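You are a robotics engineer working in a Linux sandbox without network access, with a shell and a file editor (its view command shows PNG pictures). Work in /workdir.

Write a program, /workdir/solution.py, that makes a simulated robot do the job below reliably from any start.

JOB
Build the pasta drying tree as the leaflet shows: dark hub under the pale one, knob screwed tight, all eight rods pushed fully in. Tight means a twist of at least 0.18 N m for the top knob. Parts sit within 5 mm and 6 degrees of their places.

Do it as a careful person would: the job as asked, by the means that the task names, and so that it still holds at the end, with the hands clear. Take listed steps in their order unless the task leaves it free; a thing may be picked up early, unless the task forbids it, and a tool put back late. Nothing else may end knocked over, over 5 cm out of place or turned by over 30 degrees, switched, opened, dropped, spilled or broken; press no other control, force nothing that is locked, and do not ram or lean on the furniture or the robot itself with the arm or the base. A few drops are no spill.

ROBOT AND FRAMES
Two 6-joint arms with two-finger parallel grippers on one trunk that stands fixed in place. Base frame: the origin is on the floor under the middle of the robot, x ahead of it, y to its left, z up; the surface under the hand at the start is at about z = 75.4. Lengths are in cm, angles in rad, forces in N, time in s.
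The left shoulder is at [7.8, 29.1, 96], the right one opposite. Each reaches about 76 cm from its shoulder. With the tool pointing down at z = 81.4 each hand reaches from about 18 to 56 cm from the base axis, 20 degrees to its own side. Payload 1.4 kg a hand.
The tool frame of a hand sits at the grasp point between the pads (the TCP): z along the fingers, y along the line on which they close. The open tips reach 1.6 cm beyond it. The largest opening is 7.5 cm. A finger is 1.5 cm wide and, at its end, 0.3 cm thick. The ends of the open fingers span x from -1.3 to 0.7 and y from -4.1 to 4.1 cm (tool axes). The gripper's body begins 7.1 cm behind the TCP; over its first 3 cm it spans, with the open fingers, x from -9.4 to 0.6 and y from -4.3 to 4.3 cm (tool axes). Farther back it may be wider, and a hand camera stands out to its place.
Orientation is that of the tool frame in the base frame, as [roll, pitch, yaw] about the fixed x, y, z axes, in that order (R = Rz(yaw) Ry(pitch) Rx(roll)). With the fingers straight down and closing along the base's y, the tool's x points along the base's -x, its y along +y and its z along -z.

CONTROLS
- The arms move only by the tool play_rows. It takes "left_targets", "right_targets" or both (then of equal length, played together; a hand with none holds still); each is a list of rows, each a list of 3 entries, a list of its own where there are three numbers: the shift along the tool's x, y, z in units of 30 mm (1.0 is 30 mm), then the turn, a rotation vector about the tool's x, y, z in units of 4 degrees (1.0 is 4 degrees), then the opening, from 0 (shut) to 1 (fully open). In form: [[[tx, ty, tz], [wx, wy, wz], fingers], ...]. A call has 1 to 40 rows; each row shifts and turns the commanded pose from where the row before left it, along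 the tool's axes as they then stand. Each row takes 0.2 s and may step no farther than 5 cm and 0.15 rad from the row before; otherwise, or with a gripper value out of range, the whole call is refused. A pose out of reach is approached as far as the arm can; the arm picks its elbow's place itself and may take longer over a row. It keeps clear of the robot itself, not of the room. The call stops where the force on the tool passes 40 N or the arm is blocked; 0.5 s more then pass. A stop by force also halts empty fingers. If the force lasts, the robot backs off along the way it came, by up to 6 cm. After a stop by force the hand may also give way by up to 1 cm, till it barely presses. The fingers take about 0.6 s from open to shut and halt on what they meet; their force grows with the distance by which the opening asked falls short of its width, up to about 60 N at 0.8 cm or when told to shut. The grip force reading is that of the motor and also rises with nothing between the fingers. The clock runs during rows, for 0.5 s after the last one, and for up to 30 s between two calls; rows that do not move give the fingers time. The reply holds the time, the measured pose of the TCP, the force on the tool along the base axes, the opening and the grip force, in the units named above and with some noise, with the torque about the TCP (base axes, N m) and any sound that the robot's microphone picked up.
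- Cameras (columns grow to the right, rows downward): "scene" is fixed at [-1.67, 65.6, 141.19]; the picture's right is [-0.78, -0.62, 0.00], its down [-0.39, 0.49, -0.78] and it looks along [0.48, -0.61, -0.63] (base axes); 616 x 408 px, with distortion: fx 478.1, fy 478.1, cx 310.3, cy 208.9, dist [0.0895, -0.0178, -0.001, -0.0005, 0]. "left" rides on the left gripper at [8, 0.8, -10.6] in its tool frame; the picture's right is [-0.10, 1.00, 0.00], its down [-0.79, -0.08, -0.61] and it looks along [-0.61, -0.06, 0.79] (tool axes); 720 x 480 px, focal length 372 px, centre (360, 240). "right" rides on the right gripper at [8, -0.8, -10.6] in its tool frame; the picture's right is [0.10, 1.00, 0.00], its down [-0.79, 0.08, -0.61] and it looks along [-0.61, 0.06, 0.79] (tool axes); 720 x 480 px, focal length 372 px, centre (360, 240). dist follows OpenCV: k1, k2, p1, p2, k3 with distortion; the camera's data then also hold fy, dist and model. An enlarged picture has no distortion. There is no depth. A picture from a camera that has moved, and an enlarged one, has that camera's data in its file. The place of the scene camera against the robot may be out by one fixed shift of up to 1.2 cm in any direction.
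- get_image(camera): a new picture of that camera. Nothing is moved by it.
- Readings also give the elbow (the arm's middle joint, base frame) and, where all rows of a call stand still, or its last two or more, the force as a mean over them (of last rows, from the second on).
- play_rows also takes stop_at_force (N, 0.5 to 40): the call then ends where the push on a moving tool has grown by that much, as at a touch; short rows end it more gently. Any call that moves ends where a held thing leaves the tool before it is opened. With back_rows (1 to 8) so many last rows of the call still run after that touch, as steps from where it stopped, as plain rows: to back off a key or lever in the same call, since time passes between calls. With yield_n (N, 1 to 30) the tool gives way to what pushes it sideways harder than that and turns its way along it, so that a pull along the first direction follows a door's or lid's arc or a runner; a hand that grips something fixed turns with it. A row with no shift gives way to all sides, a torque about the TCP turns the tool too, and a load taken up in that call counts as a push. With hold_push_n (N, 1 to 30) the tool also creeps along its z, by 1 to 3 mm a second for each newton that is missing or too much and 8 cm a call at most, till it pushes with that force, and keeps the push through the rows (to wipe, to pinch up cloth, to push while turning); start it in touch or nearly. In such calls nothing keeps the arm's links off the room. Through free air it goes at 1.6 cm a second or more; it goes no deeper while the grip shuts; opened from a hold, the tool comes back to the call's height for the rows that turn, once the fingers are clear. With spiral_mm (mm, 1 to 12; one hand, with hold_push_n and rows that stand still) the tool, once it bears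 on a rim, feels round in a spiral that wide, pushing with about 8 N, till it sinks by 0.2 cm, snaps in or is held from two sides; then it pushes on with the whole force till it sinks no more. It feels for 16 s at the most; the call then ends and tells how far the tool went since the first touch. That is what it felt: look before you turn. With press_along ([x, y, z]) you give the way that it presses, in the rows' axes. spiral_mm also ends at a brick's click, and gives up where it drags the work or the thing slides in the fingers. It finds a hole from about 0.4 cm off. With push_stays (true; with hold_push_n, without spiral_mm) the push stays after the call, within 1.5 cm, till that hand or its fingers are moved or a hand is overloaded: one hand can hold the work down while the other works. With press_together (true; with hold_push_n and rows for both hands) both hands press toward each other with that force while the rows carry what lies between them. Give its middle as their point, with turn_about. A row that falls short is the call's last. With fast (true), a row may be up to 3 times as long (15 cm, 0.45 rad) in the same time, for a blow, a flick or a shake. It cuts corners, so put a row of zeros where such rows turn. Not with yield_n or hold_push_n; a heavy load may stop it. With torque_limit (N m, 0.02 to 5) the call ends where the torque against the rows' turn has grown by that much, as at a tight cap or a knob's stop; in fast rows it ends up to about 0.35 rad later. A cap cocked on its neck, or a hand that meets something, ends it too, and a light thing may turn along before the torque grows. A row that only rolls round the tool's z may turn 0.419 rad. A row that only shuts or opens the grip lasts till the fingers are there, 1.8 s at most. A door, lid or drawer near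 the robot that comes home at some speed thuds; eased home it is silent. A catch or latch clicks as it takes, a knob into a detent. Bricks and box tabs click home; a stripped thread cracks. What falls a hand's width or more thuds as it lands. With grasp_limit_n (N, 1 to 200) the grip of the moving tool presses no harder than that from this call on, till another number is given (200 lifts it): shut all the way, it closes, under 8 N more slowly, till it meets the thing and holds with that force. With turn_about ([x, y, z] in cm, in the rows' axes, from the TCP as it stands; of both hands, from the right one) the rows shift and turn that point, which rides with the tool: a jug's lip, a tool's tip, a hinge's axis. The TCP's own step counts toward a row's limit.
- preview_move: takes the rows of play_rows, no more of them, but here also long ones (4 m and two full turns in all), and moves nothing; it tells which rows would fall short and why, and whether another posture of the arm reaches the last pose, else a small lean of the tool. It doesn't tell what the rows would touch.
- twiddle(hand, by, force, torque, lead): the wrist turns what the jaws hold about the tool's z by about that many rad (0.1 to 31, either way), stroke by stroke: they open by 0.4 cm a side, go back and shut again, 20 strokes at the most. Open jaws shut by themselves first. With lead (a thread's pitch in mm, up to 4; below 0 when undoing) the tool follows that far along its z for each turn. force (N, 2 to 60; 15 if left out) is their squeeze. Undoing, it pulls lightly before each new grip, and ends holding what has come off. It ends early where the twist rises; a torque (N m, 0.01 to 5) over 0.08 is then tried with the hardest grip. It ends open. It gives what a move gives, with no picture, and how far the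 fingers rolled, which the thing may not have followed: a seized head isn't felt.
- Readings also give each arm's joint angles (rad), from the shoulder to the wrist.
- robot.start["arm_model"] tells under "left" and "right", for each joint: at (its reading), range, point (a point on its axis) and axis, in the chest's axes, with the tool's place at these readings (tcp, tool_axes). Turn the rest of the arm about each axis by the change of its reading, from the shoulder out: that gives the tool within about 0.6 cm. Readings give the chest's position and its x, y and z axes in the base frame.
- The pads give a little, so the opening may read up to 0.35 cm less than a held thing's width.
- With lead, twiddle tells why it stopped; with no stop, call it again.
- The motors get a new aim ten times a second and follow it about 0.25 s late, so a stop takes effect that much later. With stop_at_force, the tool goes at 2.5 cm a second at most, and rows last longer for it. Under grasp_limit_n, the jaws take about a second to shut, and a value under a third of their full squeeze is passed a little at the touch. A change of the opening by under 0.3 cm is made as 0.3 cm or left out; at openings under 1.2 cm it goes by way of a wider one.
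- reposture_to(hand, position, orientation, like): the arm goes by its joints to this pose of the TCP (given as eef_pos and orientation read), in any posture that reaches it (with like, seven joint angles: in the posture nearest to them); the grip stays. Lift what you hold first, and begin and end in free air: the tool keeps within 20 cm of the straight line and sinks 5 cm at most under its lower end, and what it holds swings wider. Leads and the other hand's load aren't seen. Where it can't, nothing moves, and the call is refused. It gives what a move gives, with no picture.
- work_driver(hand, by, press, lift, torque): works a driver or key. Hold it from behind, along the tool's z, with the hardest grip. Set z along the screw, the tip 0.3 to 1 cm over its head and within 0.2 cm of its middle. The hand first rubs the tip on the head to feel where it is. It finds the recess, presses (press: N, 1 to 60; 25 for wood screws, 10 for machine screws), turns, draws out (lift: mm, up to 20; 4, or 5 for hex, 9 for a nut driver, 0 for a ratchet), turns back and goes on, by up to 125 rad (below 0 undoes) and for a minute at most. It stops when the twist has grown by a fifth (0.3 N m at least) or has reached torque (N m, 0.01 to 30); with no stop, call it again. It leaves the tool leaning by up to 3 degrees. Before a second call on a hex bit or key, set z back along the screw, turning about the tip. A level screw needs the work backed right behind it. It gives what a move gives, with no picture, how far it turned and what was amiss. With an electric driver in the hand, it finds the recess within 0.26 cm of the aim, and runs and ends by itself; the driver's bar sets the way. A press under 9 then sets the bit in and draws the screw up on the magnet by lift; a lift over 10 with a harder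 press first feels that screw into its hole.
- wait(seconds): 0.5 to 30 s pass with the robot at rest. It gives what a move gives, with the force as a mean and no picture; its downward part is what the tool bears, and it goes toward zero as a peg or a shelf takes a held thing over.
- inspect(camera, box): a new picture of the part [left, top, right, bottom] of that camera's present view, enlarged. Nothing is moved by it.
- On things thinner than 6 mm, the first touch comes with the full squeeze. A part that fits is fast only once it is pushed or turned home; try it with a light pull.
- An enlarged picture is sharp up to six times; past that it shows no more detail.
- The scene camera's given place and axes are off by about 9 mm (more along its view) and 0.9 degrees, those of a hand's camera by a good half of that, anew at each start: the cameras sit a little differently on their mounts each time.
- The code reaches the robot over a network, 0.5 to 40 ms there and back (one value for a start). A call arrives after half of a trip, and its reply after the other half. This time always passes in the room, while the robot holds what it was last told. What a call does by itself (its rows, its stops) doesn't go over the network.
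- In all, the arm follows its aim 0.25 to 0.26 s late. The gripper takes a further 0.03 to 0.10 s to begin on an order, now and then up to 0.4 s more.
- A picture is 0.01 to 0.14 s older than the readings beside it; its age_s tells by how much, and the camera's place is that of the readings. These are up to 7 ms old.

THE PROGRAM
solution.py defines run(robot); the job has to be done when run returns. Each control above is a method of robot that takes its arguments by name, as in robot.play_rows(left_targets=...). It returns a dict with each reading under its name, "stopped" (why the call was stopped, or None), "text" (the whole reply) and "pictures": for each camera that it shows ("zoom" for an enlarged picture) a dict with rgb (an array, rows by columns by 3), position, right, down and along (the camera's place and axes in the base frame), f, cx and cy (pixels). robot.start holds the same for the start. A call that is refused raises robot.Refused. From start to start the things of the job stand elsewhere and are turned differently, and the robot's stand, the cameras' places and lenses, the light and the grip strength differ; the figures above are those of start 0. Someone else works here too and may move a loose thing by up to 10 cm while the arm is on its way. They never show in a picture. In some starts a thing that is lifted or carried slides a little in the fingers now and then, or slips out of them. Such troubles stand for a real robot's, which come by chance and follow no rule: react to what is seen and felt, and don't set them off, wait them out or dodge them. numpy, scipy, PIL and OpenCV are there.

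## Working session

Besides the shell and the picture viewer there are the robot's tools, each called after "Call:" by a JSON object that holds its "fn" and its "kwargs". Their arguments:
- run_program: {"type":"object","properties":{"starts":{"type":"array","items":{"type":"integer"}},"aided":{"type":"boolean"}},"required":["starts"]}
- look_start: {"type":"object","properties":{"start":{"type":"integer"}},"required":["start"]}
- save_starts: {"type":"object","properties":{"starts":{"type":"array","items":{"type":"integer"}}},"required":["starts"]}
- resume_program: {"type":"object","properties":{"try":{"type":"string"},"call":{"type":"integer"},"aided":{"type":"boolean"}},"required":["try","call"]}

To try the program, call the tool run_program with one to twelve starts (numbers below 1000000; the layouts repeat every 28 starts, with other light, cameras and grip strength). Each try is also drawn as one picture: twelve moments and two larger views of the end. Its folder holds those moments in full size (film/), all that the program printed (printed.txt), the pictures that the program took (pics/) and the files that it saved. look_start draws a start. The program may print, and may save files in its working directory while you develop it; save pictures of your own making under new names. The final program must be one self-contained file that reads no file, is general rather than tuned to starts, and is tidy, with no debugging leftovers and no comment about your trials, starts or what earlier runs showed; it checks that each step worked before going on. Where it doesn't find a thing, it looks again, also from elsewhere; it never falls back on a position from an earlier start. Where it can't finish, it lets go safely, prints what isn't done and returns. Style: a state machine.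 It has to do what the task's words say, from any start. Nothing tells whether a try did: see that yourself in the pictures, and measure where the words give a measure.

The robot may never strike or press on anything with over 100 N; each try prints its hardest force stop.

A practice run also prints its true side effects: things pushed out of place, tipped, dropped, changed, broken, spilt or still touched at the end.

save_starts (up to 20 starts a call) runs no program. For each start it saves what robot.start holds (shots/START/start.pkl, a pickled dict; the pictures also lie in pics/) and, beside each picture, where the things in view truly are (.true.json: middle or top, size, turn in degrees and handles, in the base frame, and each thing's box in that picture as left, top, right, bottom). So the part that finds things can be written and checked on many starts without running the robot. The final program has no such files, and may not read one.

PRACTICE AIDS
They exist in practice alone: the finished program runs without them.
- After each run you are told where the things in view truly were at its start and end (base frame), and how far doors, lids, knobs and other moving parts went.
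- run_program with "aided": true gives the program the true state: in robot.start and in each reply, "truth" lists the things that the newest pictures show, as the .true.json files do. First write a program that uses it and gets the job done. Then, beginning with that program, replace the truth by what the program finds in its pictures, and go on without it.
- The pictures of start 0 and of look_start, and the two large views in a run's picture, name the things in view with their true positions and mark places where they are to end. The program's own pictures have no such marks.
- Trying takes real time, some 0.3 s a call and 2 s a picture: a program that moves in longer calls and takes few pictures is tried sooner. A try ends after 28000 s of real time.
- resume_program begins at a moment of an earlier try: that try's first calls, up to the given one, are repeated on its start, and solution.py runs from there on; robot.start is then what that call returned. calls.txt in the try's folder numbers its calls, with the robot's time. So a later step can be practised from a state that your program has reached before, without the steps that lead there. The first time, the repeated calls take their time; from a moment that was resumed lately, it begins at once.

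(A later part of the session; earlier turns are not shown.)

Call:
{"fn": "run_program", "kwargs": {"starts": [211,225,227,229,232,236,238,240,242,244,246,249]}}

```text
start 211: the program ran to its end; ended at 1532 s after 873 calls; force stops 0; side effects: none; picture: runs/034_start211/film.png
truly, at the start (base frame, cm): square post middle [52.0, -19.0, 90.8], turned -90.0 degrees; dark hub middle [52.0, 36.0, 78.0], turned -90.0 degrees; drying rod middle [36.0, 34.5, 78.1], turned 0.0 degrees; drying rod middle [36.0, 38.7, 78.1], turned 0.0 degrees; drying rod middle [36.0, 42.9, 78.1], turned 0.0 degrees; drying rod middle [36.0, 47.1, 78.1], turned 0.0 degrees; pale hub middle [52.0, 45.5, 78.0], turned -90.0 degrees; drying rod middle [36.0, -8.5, 78.1], turned 0.0 degrees; drying rod middle [36.0, -12.7, 78.1], turned 0.0 degrees; drying rod middle [36.0, -16.9, 78.1], turned 0.0 degrees; drying rod middle [36.0, -21.1, 78.1], turned 0.0 degrees; top knob middle [48.5, -14.1, 78.2], turned 129.0 degrees; marble base middle [43.0, 13.0, 78.9], turned -90.0 degrees; blue work board middle [42.0, 13.0, 77.5], turned -90.0 degrees
truly, at the end (base frame, cm): square post middle [43.0, 13.0, 92.0], turned 0.0 degrees; dark hub middle [43.0, 13.0, 100.7], turned -90.0 degrees; drying rod middle [43.0, 22.1, 100.7], turned 90.0 degrees; drying rod middle [33.9, 13.0, 100.4], turned 0.0 degrees; drying rod middle [49.4, 19.4, 103.5], turned 46.0 degrees; drying rod middle [36.6, 19.4, 103.5], turned -45.0 degrees; pale hub middle [43.0, 13.0, 103.5], turned -135.0 degrees; drying rod middle [52.1, 12.8, 100.6], turned -2.0 degrees; drying rod middle [42.8, 3.9, 100.4], turned 89.0 degrees; drying rod middle [49.3, 6.5, 103.4], turned -46.0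 degrees; drying rod middle [36.6, 6.6, 103.5], turned 45.0 degrees; top knob middle [43.0, 13.0, 106.5], turned 133.0 degrees
the post is in its place
the dark hub is in its place
the pale hub is in its place
the knob is tightened with 0.42 N m
the knob is in its place
the rod 5 is in its place
the rod 6 is in its place
PRESENT: the rod 1 could not be lined up
PRESENT: the rod 1 could not be lined up
PRESENT: the rod 1 could not be lined up
the rod 1 is in its place
the rod 2 is in its place
the rod 7 is in its place
the rod 3 is in its place
the rod 8 is in its place
the rod 4 is in its place
the tree is built

start 225: the program ran to its end; ended at 1495 s after 799 calls; force stops 0; side effects: none; picture: runs/034_start225/film.png
truly, at the start (base frame, cm): square post middle [57.0, -29.0, 90.8], turned -90.0 degrees; dark hub middle [57.0, 26.0, 78.0], turned -90.0 degrees; drying rod middle [41.0, 24.5, 78.1], turned 0.0 degrees; drying rod middle [41.0, 28.7, 78.1], turned 0.0 degrees; drying rod middle [41.0, 32.9, 78.1], turned 0.0 degrees; drying rod middle [41.0, 37.1, 78.1], turned 0.0 degrees; pale hub middle [57.0, 35.5, 78.0], turned -90.0 degrees; drying rod middle [41.0, -18.5, 78.1], turned 0.0 degrees; drying rod middle [41.0, -22.7, 78.1], turned 0.0 degrees; drying rod middle [41.0, -26.9, 78.1], turned 0.0 degrees; drying rod middle [41.0, -31.1, 78.1], turned 0.0 degrees; top knob middle [56.1, -23.6, 78.2], turned -109.0 degrees; marble base middle [48.0, 3.0, 78.9], turned -90.0 degrees; blue work board middle [47.0, 3.0, 77.5], turned -90.0 degrees
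truly, at the end (base frame, cm): square post middle [48.0, 3.0, 92.0], turned -90.0 degrees; dark hub middle [48.0, 2.9, 100.7], turned -90.0 degrees; drying rod middle [47.9, 12.0, 100.4], turned 91.0 degrees; drying rod middle [38.8, 3.2, 100.4], turned -2.0 degrees; drying rod middle [54.4, 9.4, 103.4], turned 45.0 degrees; drying rod middle [41.6, 9.4, 103.5], turned -45.0 degrees; pale hub middle [48.0, 3.0, 103.5], turned -135.0 degrees; drying rod middle [57.0, 2.7, 100.6], turned -2.0 degrees; drying rod middle [48.0, -6.1, 100.4], turned 90.0 degrees; drying rod middle [54.3, -3.6, 103.2], turned -46.0 degrees; drying rod middle [41.5, -3.4, 103.5], turned 44.0 degrees; top knob middle [48.0, 3.0, 106.5], turned -67.0 degrees; marble base middle [48.0, 3.0, 78.9], turned -90.0 degrees; blue work board middle [47.0, 3.0, 77.5], turned -90.0 degrees
the post is in its place
the dark hub is in its place
the pale hub is in its place
GRASP: the knob is not where it was
the knob is tightened with 0.36 N m
the knob is in its place
the rod 5 is in its place
the rod 1 is in its place
the rod 6 is in its place
the rod 2 is in its place
the rod 3 is in its place
the rod 7 is in its place
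the rod 4 is in its place
the rod 8 is in its place
the tree is built

start 227: the program ran to its end; ended at 1470 s after 797 calls; force stops 0; side effects: none; picture: runs/034_start227/film.png
truly, at the start (base frame, cm): square post middle [52.0, -39.0, 90.8], turned -90.0 degrees; dark hub middle [52.0, 16.0, 78.0], turned -90.0 degrees; drying rod middle [36.0, 14.5, 78.1], turned 0.0 degrees; drying rod middle [36.0, 18.7, 78.1], turned 0.0 degrees; drying rod middle [36.0, 22.9, 78.1], turned 0.0 degrees; drying rod middle [36.0, 27.1, 78.1], turned 0.0 degrees; pale hub middle [52.0, 25.5, 78.0], turned -90.0 degrees; drying rod middle [36.0, -28.5, 78.1], turned 0.0 degrees; drying rod middle [36.0, -32.7, 78.1], turned 0.0 degrees; drying rod middle [36.0, -36.9, 78.1], turned 0.0 degrees; drying rod middle [36.0, -41.1, 78.1], turned 0.0 degrees; top knob middle [56.4, -27.3, 78.2], turned 175.0 degrees; marble base middle [43.0, -7.0, 78.9], turned -90.0 degrees; blue work board middle [42.0, -7.0, 77.5], turned -90.0 degrees
truly, at the end (base frame, cm): square post middle [43.0, -7.1, 92.0], turned -90.0 degrees; dark hub middle [43.0, -7.1, 100.7], turned 180.0 degrees; drying rod middle [43.1, 2.0, 100.7], turned 89.0 degrees; drying rod middle [33.9, -7.0, 100.7], turned -1.0 degrees; drying rod middle [49.4, -0.7, 103.5], turned 45.0 degrees; drying rod middle [36.6, -0.7, 103.5], turned -45.0 degrees; pale hub middle [43.0, -7.1, 103.5], turned -45.0 degrees; drying rod middle [52.0, -7.2, 100.7], turned 0.0 degrees; drying rod middle [42.8, -16.2, 100.7], turned 89.0 degrees; drying rod middle [49.3, -13.6, 103.5], turned -46.0 degrees; drying rod middle [36.5, -13.5, 103.6], turned 45.0 degrees; top knob middle [43.0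, -7.1, 106.5], turned -141.0 degrees; marble base middle [43.0, -7.0, 78.9], turned -90.0 degrees; blue work board middle [42.0, -7.0, 77.5], turned -90.0 degrees
the post is in its place
the dark hub is in its place
the pale hub is in its place
the knob is tightened with 0.38 N m
the knob is in its place
the rod 5 is in its place
the rod 1 is in its place
the rod 6 is in its place
the rod 2 is in its place
the rod 3 is in its place
the rod 7 is in its place
the rod 4 is in its place
the rod 8 is in its place
the tree is built

start 229: the program ran to its end; ended at 1461 s after 810 calls; force stops 0; side effects: none; picture: runs/034_start229/film.png
truly, at the start (base frame, cm): square post middle [52.0, -39.0, 90.8], turned -90.0 degrees; dark hub middle [52.0, 16.0, 78.0], turned -90.0 degrees; drying rod middle [36.0, 14.5, 78.1], turned 0.0 degrees; drying rod middle [36.0, 18.7, 78.1], turned 0.0 degrees; drying rod middle [36.0, 22.9, 78.1], turned 0.0 degrees; drying rod middle [36.0, 27.1, 78.1], turned 0.0 degrees; pale hub middle [52.0, 25.5, 78.0], turned -90.0 degrees; drying rod middle [36.0, -28.5, 78.1], turned 0.0 degrees; drying rod middle [36.0, -32.7, 78.1], turned 0.0 degrees; drying rod middle [36.0, -36.9, 78.1], turned 0.0 degrees; drying rod middle [36.0, -41.1, 78.1], turned 0.0 degrees; top knob middle [55.1, -31.4, 78.2], turned 15.0 degrees; marble base middle [43.0, -7.0, 78.9], turned -90.0 degrees; blue work board middle [42.0, -7.0, 77.5], turned -90.0 degrees
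truly, at the end (base frame, cm): square post middle [43.0, -7.0, 92.0], turned -90.0 degrees; dark hub middle [43.0, -7.0, 100.7], turned 180.0 degrees; drying rod middle [43.0, 2.0, 100.7], turned 90.0 degrees; drying rod middle [33.9, -7.0, 100.7], turned 0.0 degrees; drying rod middle [49.3, -0.6, 103.5], turned 45.0 degrees; drying rod middle [36.6, -0.6, 103.6], turned -45.0 degrees; pale hub middle [43.0, -7.0, 103.5], turned -45.0 degrees; drying rod middle [52.0, -7.1, 100.7], turned -1.0 degrees; drying rod middle [43.0, -16.1, 100.7], turned 90.0 degrees; drying rod middle [49.3, -13.5, 103.2], turned -46.0 degrees; drying rod middle [36.5, -13.4, 103.2], turned 45.0 degrees; top knob middle [43.0, -7.0, 106.5], turned 48.0 degrees; marble base middle [43.0, -7.0, 78.9], turned -90.0 degrees; blue work board middle [42.0, -7.0, 77.5], turned -90.0 degrees
the post is in its place
the dark hub is in its place
the pale hub is in its place
the knob is tightened with 0.51 N m
the knob is in its place
the rod 5 is in its place
the rod 6 is in its place
the rod 1 is in its place
the rod 2 is in its place
the rod 7 is in its place
the rod 3 is in its place
the rod 8 is in its place
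the rod 4 is in its place
the tree is built

start 232: the program ran to its end; ended at 1395 s after 768 calls; force stops 0; side effects: none; picture: runs/034_start232/film.png
truly, at the start (base frame, cm): square post middle [47.0, -34.0, 90.8], turned -90.0 degrees; dark hub middle [47.0, 21.0, 78.0], turned -90.0 degrees; drying rod middle [31.0, 19.5, 78.1], turned 0.0 degrees; drying rod middle [31.0, 23.7, 78.1], turned 0.0 degrees; drying rod middle [31.0, 27.9, 78.1], turned 0.0 degrees; drying rod middle [31.0, 32.1, 78.1], turned 0.0 degrees; pale hub middle [47.0, 30.5, 78.0], turned -90.0 degrees; drying rod middle [31.0, -23.5, 78.1], turned 0.0 degrees; drying rod middle [31.0, -27.7, 78.1], turned 0.0 degrees; drying rod middle [31.0, -31.9, 78.1], turned 0.0 degrees; drying rod middle [31.0, -36.1, 78.1], turned 0.0 degrees; top knob middle [56.4, -28.6, 77.0], turned -89.0 degrees; marble base middle [38.0, -2.0, 78.9], turned -90.0 degrees; blue work board middle [37.0, -2.0, 77.5], turned -90.0 degrees
truly, at the end (base frame, cm): square post middle [38.0, -2.0, 92.0], turned -90.0 degrees; dark hub middle [37.9, -2.0, 100.7], turned 0.0 degrees; drying rod middle [37.9, 7.1, 100.6], turned -90.0 degrees; drying rod middle [28.9, -1.8, 100.7], turned -1.0 degrees; drying rod middle [44.4, 4.4, 103.5], turned 45.0 degrees; drying rod middle [31.6, 4.5, 103.5], turned -45.0 degrees; pale hub middle [38.0, -2.0, 103.5], turned -135.0 degrees; drying rod middle [47.0, -2.1, 100.7], turned -1.0 degrees; drying rod middle [37.8, -11.0, 100.7], turned 89.0 degrees; drying rod middle [44.3, -8.4, 103.4], turned -46.0 degrees; drying rod middle [31.6, -8.4, 103.5], turned 45.0 degrees; top knob middle [38.0, -2.0, 106.5], turned -61.0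 degrees; marble base middle [38.0, -2.0, 78.9], turned -90.0 degrees; blue work board middle [37.0, -2.0, 77.5], turned -90.0 degrees
the post is in its place
the dark hub is in its place
the pale hub is in its place
the knob is tightened with 0.48 N m
the knob is in its place
the rod 5 is in its place
the rod 6 is in its place
the rod 1 is in its place
the rod 2 is in its place
the rod 7 is in its place
the rod 3 is in its place
the rod 8 is in its place
the rod 4 is in its place
the tree is built

start 236: the program ran to its end; ended at 1407 s after 791 calls; force stops 0; side effects: none; picture: runs/034_start236/film.png
truly, at the start (base frame, cm): square post middle [57.0, -24.0, 90.8], turned -90.0 degrees; dark hub middle [57.0, 31.0, 78.0], turned -90.0 degrees; drying rod middle [41.0, 29.5, 78.1], turned 0.0 degrees; drying rod middle [41.0, 33.7, 78.1], turned 0.0 degrees; drying rod middle [41.0, 37.9, 78.1], turned 0.0 degrees; drying rod middle [41.0, 42.1, 78.1], turned 0.0 degrees; pale hub middle [57.0, 40.5, 78.0], turned -90.0 degrees; drying rod middle [41.0, -13.5, 78.1], turned 0.0 degrees; drying rod middle [41.0, -17.7, 78.1], turned 0.0 degrees; drying rod middle [41.0, -21.9, 78.1], turned 0.0 degrees; drying rod middle [41.0, -26.1, 78.1], turned 0.0 degrees; top knob middle [49.6, -9.8, 78.2], turned 163.0 degrees; marble base middle [48.0, 8.0, 78.9], turned -90.0 degrees; blue work board middle [47.0, 8.0, 77.5], turned -90.0 degrees
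truly, at the end (base frame, cm): square post middle [48.0, 8.0, 92.0], turned -90.0 degrees; dark hub middle [48.0, 8.1, 100.7], turned -90.0 degrees; drying rod middle [48.0, 17.1, 100.4], turned -90.0 degrees; drying rod middle [38.9, 8.1, 100.7], turned -1.0 degrees; drying rod middle [54.3, 14.5, 103.5], turned 46.0 degrees; drying rod middle [41.6, 14.5, 103.5], turned -45.0 degrees; pale hub middle [47.9, 8.1, 103.5], turned -135.0 degrees; drying rod middle [57.0, 7.8, 100.7], turned -2.0 degrees; drying rod middle [48.0, -1.0, 100.7], turned -90.0 degrees; drying rod middle [54.3, 1.6, 103.5], turned -46.0 degrees; drying rod middle [41.5, 1.7, 103.5], turned 45.0 degrees; top knob middle [48.0, 8.0, 106.5], turned 154.0 degrees; marble base middle [48.0, 8.0, 78.9], turned -90.0 degrees; blue work board middle [47.0, 8.0, 77.5], turned -90.0 degrees
the post is in its place
the dark hub is in its place
the pale hub is in its place
the knob is tightened with 0.34 N m
the knob is in its place
the rod 5 is in its place
the rod 6 is in its place
the rod 1 is in its place
the rod 2 is in its place
the rod 7 is in its place
the rod 3 is in its place
the rod 8 is in its place
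the rod 4 is in its place
the tree is built

start 238: the program ran to its end; ended at 1341 s after 752 calls; force stops 0; side effects: none; picture: runs/034_start238/film.png
truly, at the start (base frame, cm): square post middle [47.0, -34.0, 90.8], turned -90.0 degrees; dark hub middle [47.0, 21.0, 78.0], turned -90.0 degrees; drying rod middle [31.0, 19.5, 78.1], turned 0.0 degrees; drying rod middle [31.0, 23.7, 78.1], turned 0.0 degrees; drying rod middle [31.0, 27.9, 78.1], turned 0.0 degrees; drying rod middle [31.0, 32.1, 78.1], turned 0.0 degrees; pale hub middle [47.0, 30.5, 78.0], turned -90.0 degrees; drying rod middle [31.0, -23.5, 78.1], turned 0.0 degrees; drying rod middle [31.0, -27.7, 78.1], turned 0.0 degrees; drying rod middle [31.0, -31.9, 78.1], turned 0.0 degrees; drying rod middle [31.0, -36.1, 78.1], turned 0.0 degrees; top knob middle [39.7, -19.3, 78.2], turned 95.0 degrees; marble base middle [38.0, -2.0, 78.9], turned -90.0 degrees; blue work board middle [37.0, -2.0, 77.5], turned -90.0 degrees; pasta tree leaflet middle [67.5, -2.0, 88.7], turned -90.0 degrees
truly, at the end (base frame, cm): square post middle [38.0, -2.0, 92.0], turned -90.0 degrees; dark hub middle [38.0, -2.0, 100.7], turned -90.0 degrees; drying rod middle [37.9, 7.0, 100.7], turned -89.0 degrees; drying rod middle [28.9, -1.9, 100.4], turned -1.0 degrees; drying rod middle [44.4, 4.4, 103.4], turned 45.0 degrees; drying rod middle [31.6, 4.4, 103.5], turned -45.0 degrees; pale hub middle [38.0, -2.1, 103.5], turned -135.0 degrees; drying rod middle [47.1, -2.2, 100.7], turned -1.0 degrees; drying rod middle [37.9, -11.1, 100.6], turned 89.0 degrees; drying rod middle [44.3, -8.6, 103.2], turned -46.0 degrees; drying rod middle [31.6, -8.4, 103.5], turned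 45.0 degrees; top knob middle [38.0, -2.0, 106.5], turned 77.0 degrees; marble base middle [38.0, -2.0, 78.9], turned -90.0 degrees; blue work board middle [37.0, -2.0, 77.5], turned -90.0 degrees
the post is in its place
the dark hub is in its place
the pale hub is in its place
the knob is tightened with 0.42 N m
the knob is in its place
the rod 5 is in its place
the rod 1 is in its place
the rod 6 is in its place
the rod 2 is in its place
the rod 3 is in its place
the rod 7 is in its place
the rod 4 is in its place
the rod 8 is in its place
the tree is built

start 240: the program ran to its end; ended at 1613 s after 866 calls; force stops 0; side effects: none; picture: runs/034_start240/film.png
truly, at the start (base frame, cm): square post middle [62.0, -24.0, 90.8], turned -90.0 degrees; dark hub middle [62.0, 31.0, 78.0], turned -90.0 degrees; drying rod middle [46.0, 29.5, 78.1], turned 0.0 degrees; drying rod middle [46.0, 33.7, 78.1], turned 0.0 degrees; drying rod middle [46.0, 37.9, 78.1], turned 0.0 degrees; drying rod middle [46.0, 42.1, 78.1], turned 0.0 degrees; pale hub middle [62.0, 40.5, 78.0], turned -90.0 degrees; drying rod middle [46.0, -13.5, 78.1], turned 0.0 degrees; drying rod middle [46.0, -17.7, 78.1], turned 0.0 degrees; drying rod middle [46.0, -21.9, 78.1], turned 0.0 degrees; drying rod middle [46.0, -26.1, 78.1], turned 0.0 degrees; top knob middle [66.4, -12.5, 78.2], turned 41.0 degrees; blue work board middle [52.0, 8.0, 77.5], turned -90.0 degrees; marble base middle [53.0, 8.0, 78.9], turned -90.0 degrees
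truly, at the end (base frame, cm): square post middle [53.0, 8.0, 92.0], turned -90.0 degrees; dark hub middle [52.9, 8.0, 100.7], turned -91.0 degrees; drying rod middle [53.0, 17.1, 100.4], turned -91.0 degrees; drying rod middle [43.9, 8.2, 100.7], turned -1.0 degrees; drying rod middle [59.4, 14.3, 103.4], turned 45.0 degrees; drying rod middle [46.6, 14.4, 103.5], turned -46.0 degrees; pale hub middle [52.9, 7.9, 103.5], turned -136.0 degrees; drying rod middle [62.0, 7.6, 100.6], turned -2.0 degrees; drying rod middle [52.7, -1.1, 100.7], turned 88.0 degrees; drying rod middle [59.3, 1.4, 103.2], turned 134.0 degrees; drying rod middle [46.5, 1.6, 103.5], turned 44.0 degrees; top knob middle [53.0, 8.0, 106.5], turned 55.0 degrees; marble base middle [53.0, 8.0, 78.9], turned -90.0 degrees; blue work board middle [52.0, 8.0, 77.5], turned -90.0 degrees
the post is in its place
the dark hub is in its place
the pale hub is in its place
the knob is tightened with 0.40 N m
the knob is in its place
the rod 5 is in its place
the rod 1 is in its place
the rod 6 is in its place
the rod 2 is in its place
the rod 3 is in its place
the rod 7 is in its place
the rod 4 is in its place
the rod 8 is in its place
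the tree is built

start 242: the program ran to its end; ended at 1441 s after 791 calls; force stops 0; side effects: none; picture: runs/034_start242/film.png
truly, at the start (base frame, cm): square post middle [52.0, -29.0, 90.8], turned -90.0 degrees; dark hub middle [52.0, 26.0, 78.0], turned -90.0 degrees; drying rod middle [36.0, 24.5, 78.1], turned 0.0 degrees; drying rod middle [36.0, 28.7, 78.1], turned 0.0 degrees; drying rod middle [36.0, 32.9, 78.1], turned 0.0 degrees; drying rod middle [36.0, 37.1, 78.1], turned 0.0 degrees; pale hub middle [52.0, 35.5, 78.0], turned -90.0 degrees; drying rod middle [36.0, -18.5, 78.1], turned 0.0 degrees; drying rod middle [36.0, -22.7, 78.1], turned 0.0 degrees; drying rod middle [36.0, -26.9, 78.1], turned 0.0 degrees; drying rod middle [36.0, -31.1, 78.1], turned 0.0 degrees; top knob middle [49.4, -22.2, 78.2], turned -14.0 degrees; marble base middle [43.0, 3.0, 78.9], turned -90.0 degrees; blue work board middle [42.0, 3.0, 77.5], turned -90.0 degrees
truly, at the end (base frame, cm): square post middle [43.0, 3.0, 92.0], turned -90.0 degrees; dark hub middle [43.0, 3.0, 100.7], turned -90.0 degrees; drying rod middle [43.1, 12.1, 100.6], turned -91.0 degrees; drying rod middle [33.9, 3.3, 100.4], turned -2.0 degrees; drying rod middle [49.3, 9.4, 103.5], turned 45.0 degrees; drying rod middle [36.6, 9.5, 103.6], turned -45.0 degrees; pale hub middle [43.0, 3.0, 103.5], turned -135.0 degrees; drying rod middle [52.0, 2.8, 100.7], turned -2.0 degrees; drying rod middle [43.1, -6.0, 100.6], turned -89.0 degrees; drying rod middle [49.3, -3.5, 103.4], turned -46.0 degrees; drying rod middle [36.6, -3.4, 103.5], turned 45.0 degrees; top knob middle [43.0, 3.0, 106.5], turned 47.0 degrees; marble base middle [43.0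, 3.0, 78.9], turned -90.0 degrees; blue work board middle [42.0, 3.0, 77.5], turned -90.0 degrees
the post is in its place
the dark hub is in its place
the pale hub is in its place
the knob is tightened with 0.45 N m
the knob is in its place
the rod 5 is in its place
the rod 6 is in its place
the rod 1 is in its place
the rod 2 is in its place
the rod 7 is in its place
the rod 3 is in its place
the rod 8 is in its place
the rod 4 is in its place
the tree is built

start 244: the program ran to its end; ended at 1472 s after 811 calls; force stops 0; side effects: none; picture: runs/034_start244/film.png
truly, at the start (base frame, cm): square post middle [52.0, -24.0, 90.8], turned -90.0 degrees; dark hub middle [52.0, 31.0, 78.0], turned -90.0 degrees; drying rod middle [36.0, 29.5, 78.1], turned 0.0 degrees; drying rod middle [36.0, 33.7, 78.1], turned 0.0 degrees; drying rod middle [36.0, 37.9, 78.1], turned 0.0 degrees; drying rod middle [36.0, 42.1, 78.1], turned 0.0 degrees; pale hub middle [52.0, 40.5, 78.0], turned -90.0 degrees; drying rod middle [36.0, -13.5, 78.1], turned 0.0 degrees; drying rod middle [36.0, -17.7, 78.1], turned 0.0 degrees; drying rod middle [36.0, -21.9, 78.1], turned 0.0 degrees; drying rod middle [36.0, -26.1, 78.1], turned 0.0 degrees; top knob middle [55.9, -14.5, 78.2], turned 57.0 degrees; marble base middle [43.0, 8.0, 78.9], turned -90.0 degrees; blue work board middle [42.0, 8.0, 77.5], turned -90.0 degrees
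truly, at the end (base frame, cm): square post middle [43.0, 8.0, 92.0], turned 0.0 degrees; dark hub middle [43.0, 7.9, 100.7], turned -90.0 degrees; drying rod middle [42.9, 17.0, 100.6], turned 91.0 degrees; drying rod middle [33.9, 8.1, 100.7], turned -1.0 degrees; drying rod middle [49.3, 14.4, 103.4], turned 46.0 degrees; drying rod middle [36.6, 14.4, 103.5], turned -45.0 degrees; pale hub middle [43.0, 8.0, 103.5], turned -135.0 degrees; drying rod middle [52.0, 7.8, 100.6], turned -2.0 degrees; drying rod middle [42.9, -1.1, 100.4], turned 89.0 degrees; drying rod middle [49.3, 1.4, 103.5], turned -46.0 degrees; drying rod middle [36.6, 1.5, 103.5], turned 45.0 degrees; top knob middle [43.0, 8.0, 106.5], turned 110.0 degrees; marble base middle [43.0, 8.0, 78.9], turned -90.0 degrees; blue work board middle [42.0, 8.0, 77.5], turned -90.0 degrees
the post is in its place
the dark hub is in its place
PRESENT: a move was cut short: stopped in row 5 (left hand): the held thing left the tool; the commanded pose is now the measured one
the pale hub is in its place
the knob is tightened with 0.51 N m
the knob is in its place
the rod 5 is in its place
the rod 1 is in its place
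the rod 6 is in its place
the rod 2 is in its place
the rod 3 is in its place
the rod 7 is in its place
the rod 4 is in its place
the rod 8 is in its place
the tree is built

start 246: the program ran to its end; ended at 1390 s after 762 calls; force stops 0; side effects: none; picture: runs/034_start246/film.png
truly, at the start (base frame, cm): square post middle [52.0, -34.0, 90.8], turned -90.0 degrees; dark hub middle [52.0, 21.0, 78.0], turned -90.0 degrees; drying rod middle [36.0, 19.5, 78.1], turned 0.0 degrees; drying rod middle [36.0, 23.7, 78.1], turned 0.0 degrees; drying rod middle [36.0, 27.9, 78.1], turned 0.0 degrees; drying rod middle [36.0, 32.1, 78.1], turned 0.0 degrees; pale hub middle [52.0, 30.5, 78.0], turned -90.0 degrees; drying rod middle [36.0, -23.5, 78.1], turned 0.0 degrees; drying rod middle [36.0, -27.7, 78.1], turned 0.0 degrees; drying rod middle [36.0, -31.9, 78.1], turned 0.0 degrees; drying rod middle [36.0, -36.1, 78.1], turned 0.0 degrees; top knob middle [56.6, -29.4, 78.2], turned 6.0 degrees; marble base middle [43.0, -2.0, 78.9], turned -90.0 degrees; blue work board middle [42.0, -2.0, 77.5], turned -90.0 degrees
truly, at the end (base frame, cm): square post middle [43.0, -2.1, 92.0], turned -90.0 degrees; dark hub middle [43.0, -2.1, 100.7], turned 0.0 degrees; drying rod middle [43.1, 7.0, 100.6], turned 90.0 degrees; drying rod middle [33.9, -1.9, 100.7], turned -1.0 degrees; drying rod middle [49.4, 4.4, 103.5], turned 45.0 degrees; drying rod middle [36.7, 4.5, 103.5], turned -46.0 degrees; pale hub middle [43.0, -2.0, 103.5], turned -135.0 degrees; drying rod middle [52.0, -2.2, 100.7], turned -1.0 degrees; drying rod middle [42.9, -11.1, 100.7], turned 90.0 degrees; drying rod middle [49.3, -8.5, 103.5], turned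 -45.0 degrees; drying rod middle [36.5, -8.4, 103.5], turned 45.0 degrees; top knob middle [43.0, -2.1, 106.5], turned 19.0 degrees; marble base middle [43.0, -2.0, 78.9], turned -90.0 degrees; blue work board middle [42.0, -2.0, 77.5], turned -90.0 degrees
the post is in its place
the dark hub is in its place
the pale hub is in its place
the knob is tightened with 0.37 N m
the knob is in its place
the rod 5 is in its place
the rod 6 is in its place
the rod 1 is in its place
the rod 2 is in its place
the rod 3 is in its place
the rod 7 is in its place
the rod 4 is in its place
the rod 8 is in its place
the tree is built

start 249: the program ran to its end; ended at 1421 s after 787 calls; force stops 0; side effects: none; picture: runs/034_start249/film.png
truly, at the start (base frame, cm): square post middle [57.0, -29.0, 90.8], turned -90.0 degrees; dark hub middle [57.0, 26.0, 78.0], turned -90.0 degrees; drying rod middle [41.0, 24.5, 78.1], turned 0.0 degrees; drying rod middle [41.0, 28.7, 78.1], turned 0.0 degrees; drying rod middle [41.0, 32.9, 78.1], turned 0.0 degrees; drying rod middle [41.0, 37.1, 78.1], turned 0.0 degrees; pale hub middle [57.0, 35.5, 78.0], turned -90.0 degrees; drying rod middle [41.0, -18.5, 78.1], turned 0.0 degrees; drying rod middle [41.0, -22.7, 78.1], turned 0.0 degrees; drying rod middle [41.0, -26.9, 78.1], turned 0.0 degrees; drying rod middle [41.0, -31.1, 78.1], turned 0.0 degrees; top knob middle [49.5, -14.7, 78.2], turned -159.0 degrees; marble base middle [48.0, 3.0, 78.9], turned -90.0 degrees; blue work board middle [47.0, 3.0, 77.5], turned -90.0 degrees
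truly, at the end (base frame, cm): square post middle [48.0, 3.0, 92.0], turned -90.0 degrees; dark hub middle [48.0, 3.0, 100.7], turned -90.0 degrees; drying rod middle [57.1, 3.0, 100.7], turned 0.0 degrees; drying rod middle [48.1, 12.1, 100.6], turned 90.0 degrees; drying rod middle [54.4, 9.4, 103.5], turned 45.0 degrees; drying rod middle [41.6, 9.4, 103.6], turned -45.0 degrees; pale hub middle [48.0, 3.0, 103.5], turned -135.0 degrees; drying rod middle [48.0, -6.0, 100.6], turned -90.0 degrees; drying rod middle [39.0, 3.0, 100.7], turned 0.0 degrees; drying rod middle [54.3, -3.5, 103.5], turned -46.0 degrees; drying rod middle [41.6, -3.4, 103.5], turned 45.0 degrees; top knob middle [48.0, 3.0, 106.5], turned 179.0 degrees; marble base middle [48.0, 3.0, 78.9], turned -90.0 degrees; blue work board middle [47.0, 3.0, 77.5], turned -90.0 degrees
the post is in its place
the dark hub is in its place
the pale hub is in its place
the knob is tightened with 0.37 N m
the knob is in its place
the rod 1 is in its place
the rod 5 is in its place
the rod 2 is in its place
the rod 6 is in its place
the rod 7 is in its place
the rod 3 is in its place
the rod 8 is in its place
the rod 4 is in its place
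the tree is built
```

```bash
cd /workdir && cat src/*.py | diff -q - solution.py; wc -l solution.py; cat build.sh; ls runs | tail -15; grep -n -i -E "debug|trial|start [0-9]+|run 0|earlier run|truth|open\(|pickle|imwrite|\.save|TODO|XXX" solution.py | head -40
```

```text
2439 solution.py
#!/bin/bash
# build.sh [experiment files...]: with none, the final program
cd /workdir
if [ $# -eq 0 ]; then cat src/*.py > solution.py; else cat src/*.py dev/harness.py $(for x in "$@"; do echo dev/$x.py; done) > solution.py; fi
python3 -m py_compile solution.py && wc -l solution.py
033_start187
033_start189
033_start196
034_start211
034_start225
034_start227
034_start229
034_start232
034_start236
034_start238
034_start240
034_start242
034_start244
034_start246
034_start249
2282:        todo = [part for part in self.parts if not part.fitted]
2285:        if not todo:
2287:        if todo[0].kind is not ROD:
2288:            self.part = todo[0]
2290:            self.part = next((rod for rod in todo if rod.host), None) or self.next_rod()
2428:        todo = [part.name for part in self.parts if not part.fitted]
2429:        print("not in place: " + ", ".join(todo) if todo else "the tree is built")
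```

```bash
cd /workdir && ls runs/034_start244 && tail -40 runs/034_start244/printed.txt; python3 -m py_compile solution.py && echo compiled; grep -n "#" solution.py | head -150
```

```text
calls.txt
film
film.png
pics
printed.txt
solution.py
the post is in its place
the dark hub is in its place
PRESENT: a move was cut short: stopped in row 5 (left hand): the held thing left the tool; the commanded pose is now the measured one
the pale hub is in its place
the knob is tightened with 0.51 N m
the knob is in its place
the rod 5 is in its place
the rod 1 is in its place
the rod 6 is in its place
the rod 2 is in its place
the rod 3 is in its place
the rod 7 is in its place
the rod 4 is in its place
the rod 8 is in its place
the tree is built
compiled
15:# ---------------------------------------------------------------- geometry (cm, rad)
119:# ---------------------------------------------------------------- the arms' kinematics
195:# ---------------------------------------------------------------- the shapes of things
491:# ---------------------------------------------------------------- what is believed about where things are
695:# ---------------------------------------------------------------- fitting the shapes' edges to pictures
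1030:# ---------------------------------------------------------------- keeping clear
1122:# ---------------------------------------------------------------- driving the arms
1361:# ---------------------------------------------------------------- finding things
1665:# ---------------------------------------------------------------- choosing grips, taking and releasing
1907:# ---------------------------------------------------------------- fitting one part to another
2020:# ---------------------------------------------------------------- screwing the knob down
2105:# ---------------------------------------------------------------- pressing the rods in
2222:# ---------------------------------------------------------------- the job
```

```bash
cd /workdir && for d in runs/034_*; do cmp -s $d/solution.py solution.py && echo "$d same" || echo "$d DIFFERS"; done; cp solution.py solution_034.py; cp -r src src_034; for d in runs/034_*; do echo "== $d"; grep -v "is in its place" $d/printed.txt; done; head -14 solution.py; sed -n 2222,2439p solution.py
```

```text
runs/034_start211 same
runs/034_start225 same
runs/034_start227 same
runs/034_start229 same
runs/034_start232 same
runs/034_start236 same
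runs/034_start238 same
runs/034_start240 same
runs/034_start242 same
runs/034_start244 same
runs/034_start246 same
runs/034_start249 same
== runs/034_start211
the knob is tightened with 0.42 N m
PRESENT: the rod 1 could not be lined up
PRESENT: the rod 1 could not be lined up
PRESENT: the rod 1 could not be lined up
the tree is built
== runs/034_start225
GRASP: the knob is not where it was
the knob is tightened with 0.36 N m
the tree is built
== runs/034_start227
the knob is tightened with 0.38 N m
the tree is built
== runs/034_start229
the knob is tightened with 0.51 N m
the tree is built
== runs/034_start232
the knob is tightened with 0.48 N m
the tree is built
== runs/034_start236
the knob is tightened with 0.34 N m
the tree is built
== runs/034_start238
the knob is tightened with 0.42 N m
the tree is built
== runs/034_start240
the knob is tightened with 0.40 N m
the tree is built
== runs/034_start242
the knob is tightened with 0.45 N m
the tree is built
== runs/034_start244
PRESENT: a move was cut short: stopped in row 5 (left hand): the held thing left the tool; the commanded pose is now the measured one
the knob is tightened with 0.51 N m
the tree is built
== runs/034_start246
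the knob is tightened with 0.37 N m
the tree is built
== runs/034_start249
the knob is tightened with 0.37 N m
the tree is built
import contextlib
import enum
import functools
import itertools
import math

import cv2
import numpy as np
from scipy.linalg import block_diag
from scipy.ndimage import gaussian_filter1d, maximum_filter1d, median_filter, minimum_filter1d
from scipy.sparse.csgraph import dijkstra
from scipy.spatial import ConvexHull
from scipy.spatial.transform import Rotation

# ---------------------------------------------------------------- the job

State = enum.Enum("State", "SURVEY CHOOSE LOCATE GRASP REGRIP PRESENT INSERT SCREW VERIFY RECOVER FINISH DONE")
PATIENCE = 60
SURVEY_POSES = [(27, 31, 101, 0, 25), (25, 22, 108, 0, 40), (26, 36, 105, 20, 25), (28, 26, 104, -15, 15)]


class Job(Presser):
    """The state machine: each state is the method of its name, and returns the state that follows."""

    def __init__(self, robot):
        super().__init__(robot)
        self.post.assign(self.base, shift(z=COLLAR_TOP - SOCKET_DEPTH), SOCKET_DEPTH)
        for k, hub in enumerate(self.hubs):
            bottom = SHOULDER + k * HUB_THICK
            hub.assign(self.post, pose(rz(k * 45 * DEG), (0, 0, bottom + HUB_THICK / 2)), STUD_TOP - bottom)
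        self.knob.assign(self.post, shift(z=SPIGOT_TOP + KNOB_HALF), STUD_TOP - SPIGOT_TOP)
        self.part, self.steps, self.retries, self.tight = None, 0, 0, False

    @property
    def arm(self):
        """The arm that holds a part, if any does."""
        return next((arm for arm in self.arms if arm.held), None)

    def run(self, state=State.SURVEY):
        while state is not State.DONE:
            self.steps += 1
            if self.steps > PATIENCE:
                state = State.FINISH
            try:
                state = getattr(self, state.name.lower())()
            except (Trouble, ValueError, np.linalg.LinAlgError) as trouble:
                print(f"{state.name}: {trouble}")
                self.failures += 1
                self.retries += 1
                state = State.DONE if state is State.FINISH else State.RECOVER

    def survey(self):
        """Finds the board and the base from afar, and the small parts from nearby."""
        x, y, z, azimuth, tilt = SURVEY_POSES[self.failures % len(SURVEY_POSES)]
        for arm in self.arms:
            arm.relax()
        for arm in self.arms:
            arm.go(ik(arm.side, pose(aim(azimuth * SIDE[arm.side], tilt), (x, -y * SIDE[arm.side], z))))
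        views = [self.view(eye) for eye in (None, *self.arms)]
        if not self.find_board(views):
            raise Trouble("the board is not seen")
        guesses = {part: part.local for part in (self.base, *self.small) if self.spot(views[1:], part)}
        for part in self.small:
            part.lose()
        for part in self.small:
            if part in guesses:
                self.set_down(part, guesses[part])
            with contextlib.suppress(Trouble):
                self.seek(part)
        self.steps = self.failures = 0
        return State.CHOOSE

    def choose(self):
        """Picks the next part in the leaflet's order, and what has to be done with it."""
        todo = [part for part in self.parts if not part.fitted]
        if not self.board.known:
            return State.SURVEY
        if not todo:
            return State.FINISH
        if todo[0].kind is not ROD:
            self.part = todo[0]
        else:
            self.part = next((rod for rod in todo if rod.host), None) or self.next_rod()
        if self.arm and self.arm.held is self.part:
            return State.REGRIP if self.retries % 4 == 3 else State.PRESENT
        if self.part.begun:
            return State.SCREW if self.part is self.knob else State.GRASP
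        return State.LOCATE

    def locate(self):
        """Makes sure where a loose part lies; one that was lost at its seat may have dropped into it."""
        part = self.part
        if not part.known and part.host and part.last is not None:
            if norm(offset(part.home, part.last)[:3]) < part.depth + HOVER + 2 and self.seen_in_seat(part):
                return State.VERIFY
        for other in self.small if self.failures > 1 and not part.known else ():
            if other.parent is self.board:
                other.lose()
        if not part.known and part is self.post:
            self.check_stand()
        if not part.known or not part.shape.shaft:
            self.seek(part)
        if part is not self.base:
            return State.GRASP
        if part.last is not None:
            part.rename_axes(max(part.kind.spins, key=lambda spin: np.trace((inv(part.last) @ part.T @ spin)[:3, :3])))
        part.fitted = True
        return State.CHOOSE

    def grasp(self):
        """Takes the part by a grip that also serves at its seat, or else at a stopover."""
        part, self.retries = self.part, 0
        holds, target = self.holds(part), self.target(part)
        source = target if part.begun else self.source(part)
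        _, hold = link(holds, *dict.fromkeys((source, target)))
        arm, grip = hold or self.detour(part, holds, target, source)[0]
        self.take(arm, part, source.best(arm, grip)[1] @ grip)
        if source is target:
            return State.INSERT
        arm.slide(moved(arm.T, source.lift), 0.8)
        return State.PRESENT

    def regrip(self):
        """Lays the held part down where it can be taken by a better grip; after many failures, on any free place."""
        arm = self.arm
        try:
            _, stopover = self.detour(arm.held, [(0.0, arm, inv(arm.held.local))], self.target(arm.held))
        except Trouble:
            if self.failures < 6:
                raise
            self.put_away(arm)
        else:
            self.lay_down(arm, stopover)
        return State.CHOOSE

    def present(self):
        """Carries the part to its seat and lines it up there."""
        arm, part = self.arm, self.part
        self.leave_stand(arm)
        self.check_grip(arm)
        target = self.target(part)
        _, spin = target.best(arm, inv(part.local))
        if spin is None:
            return State.REGRIP
        part.rename_axes(inv(spin))
        before = part.local
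        self.bring(arm, self.tool_for(part, part.depth + HOVER))
        self.unhook(arm)
        self.sway()
        self.check_grip(arm, part.host)
        self.align(arm, part)
        if norm(offset(before, part.local)[:3]) > 0.7 and target.cost(arm, target.T @ inv(part.local)) == np.inf:
            raise Trouble(f"the {part.name} has slid in the fingers")
        return State.INSERT

    def insert(self):
        arm, part = self.arm, self.part
        if part.kind is ROD:
            self.press(arm, part)
        else:
            newtons, step, bottom = (3.0, 0.5, KNOB_RISE + 0.35) if part is self.knob else (4.5, 0.9, 0.6)
            self.feed(arm, part, newtons, step, bottom)
            if part.height > bottom + 0.8 * (part is not self.knob):
                raise Trouble(f"the {part.name} sticks {part.height:.1f} cm short of its seat")
            self.release(arm, part.host, 0.05, 1)
        self.seen_in_seat(part)
        return State.VERIFY

    def screw(self):
        self.screw_down()
        self.tight = True
        self.seen_in_seat(self.knob)
        return State.VERIFY

    def verify(self):
        """Judges how the part was seen to sit."""
        part = self.part
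        if not part.known:
            raise Trouble(f"the {part.name} is not in its seat")
        if part is self.knob and not self.tight:
            return State.SCREW
        if part.height > 0.4 + 0.025 * min(self.failures, 3):
            raise Trouble(f"the {part.name} stands {part.height:.2f} cm out of its seat")
        part.put(part.host, part.local @ shift(z=-part.height), (0.04, 0.04, 0.1), 0.7 * part.kind.turns)
        part.fitted, self.steps, self.failures = True, 0, 0
        print(f"the {part.name} is in its place")
        return State.CHOOSE

    def recover(self):
        """Frees both hands, and makes sure that the tree still stands where it did."""
        self.free_hands()
        if self.base.fitted:
            self.spring_back()
            self.base.loosen((0.3, 0.3, 0), (0, 0, 2))
            if not any(self.look(eye, self.base) for eye in (*self.arms, None)):
                self.base.lose()
        return State.CHOOSE

    def free_hands(self):
        """Backs a held part out of its seat, opens the empty hands and sends them to rest."""
        self.call("wait", seconds=1.0)
        for arm in sorted(self.arms, key=lambda a: a.held is None):
            if arm.held and not self.grip_holds(arm, arm.held):
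                arm.held.lose()
                arm.held = None
            if not arm.held and arm.opening == 0:
                arm.open_to(arm.gap + JAW_ROOM)
            with contextlib.suppress(Trouble):
                arm.relax()
                if arm.held and arm.held.host.known:
                    self.back_out(arm, arm.held)
                elif arm.clearance()(arm.q) < 1.5:
                    self.draw_back(arm)
        for arm in self.arms:
            if not arm.held:
                with contextlib.suppress(Trouble):
                    arm.retire()

    def finish(self):
        """Lays down what is still held, takes the hands away and tells what is not done."""
        todo = [part.name for part in self.parts if not part.fitted]
        print("not in place: " + ", ".join(todo) if todo else "the tree is built")
        self.free_hands()
        arm = self.arm
        if arm:
            self.put_away(arm)
            arm.retire()
        return State.DONE


def run(robot):
    Job(robot).run()
```

View /workdir/runs/034_start244/film.png

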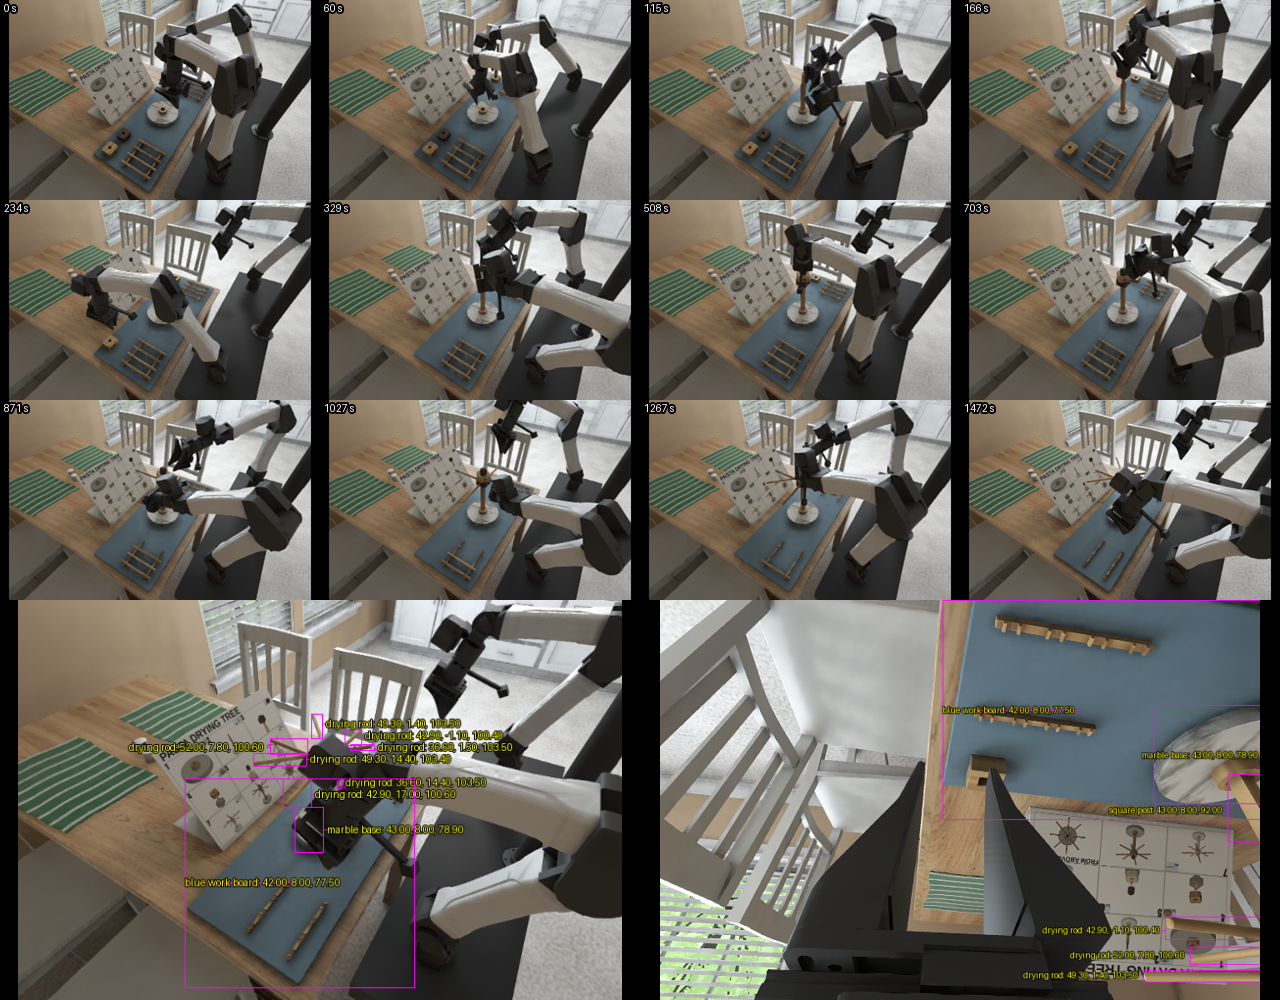

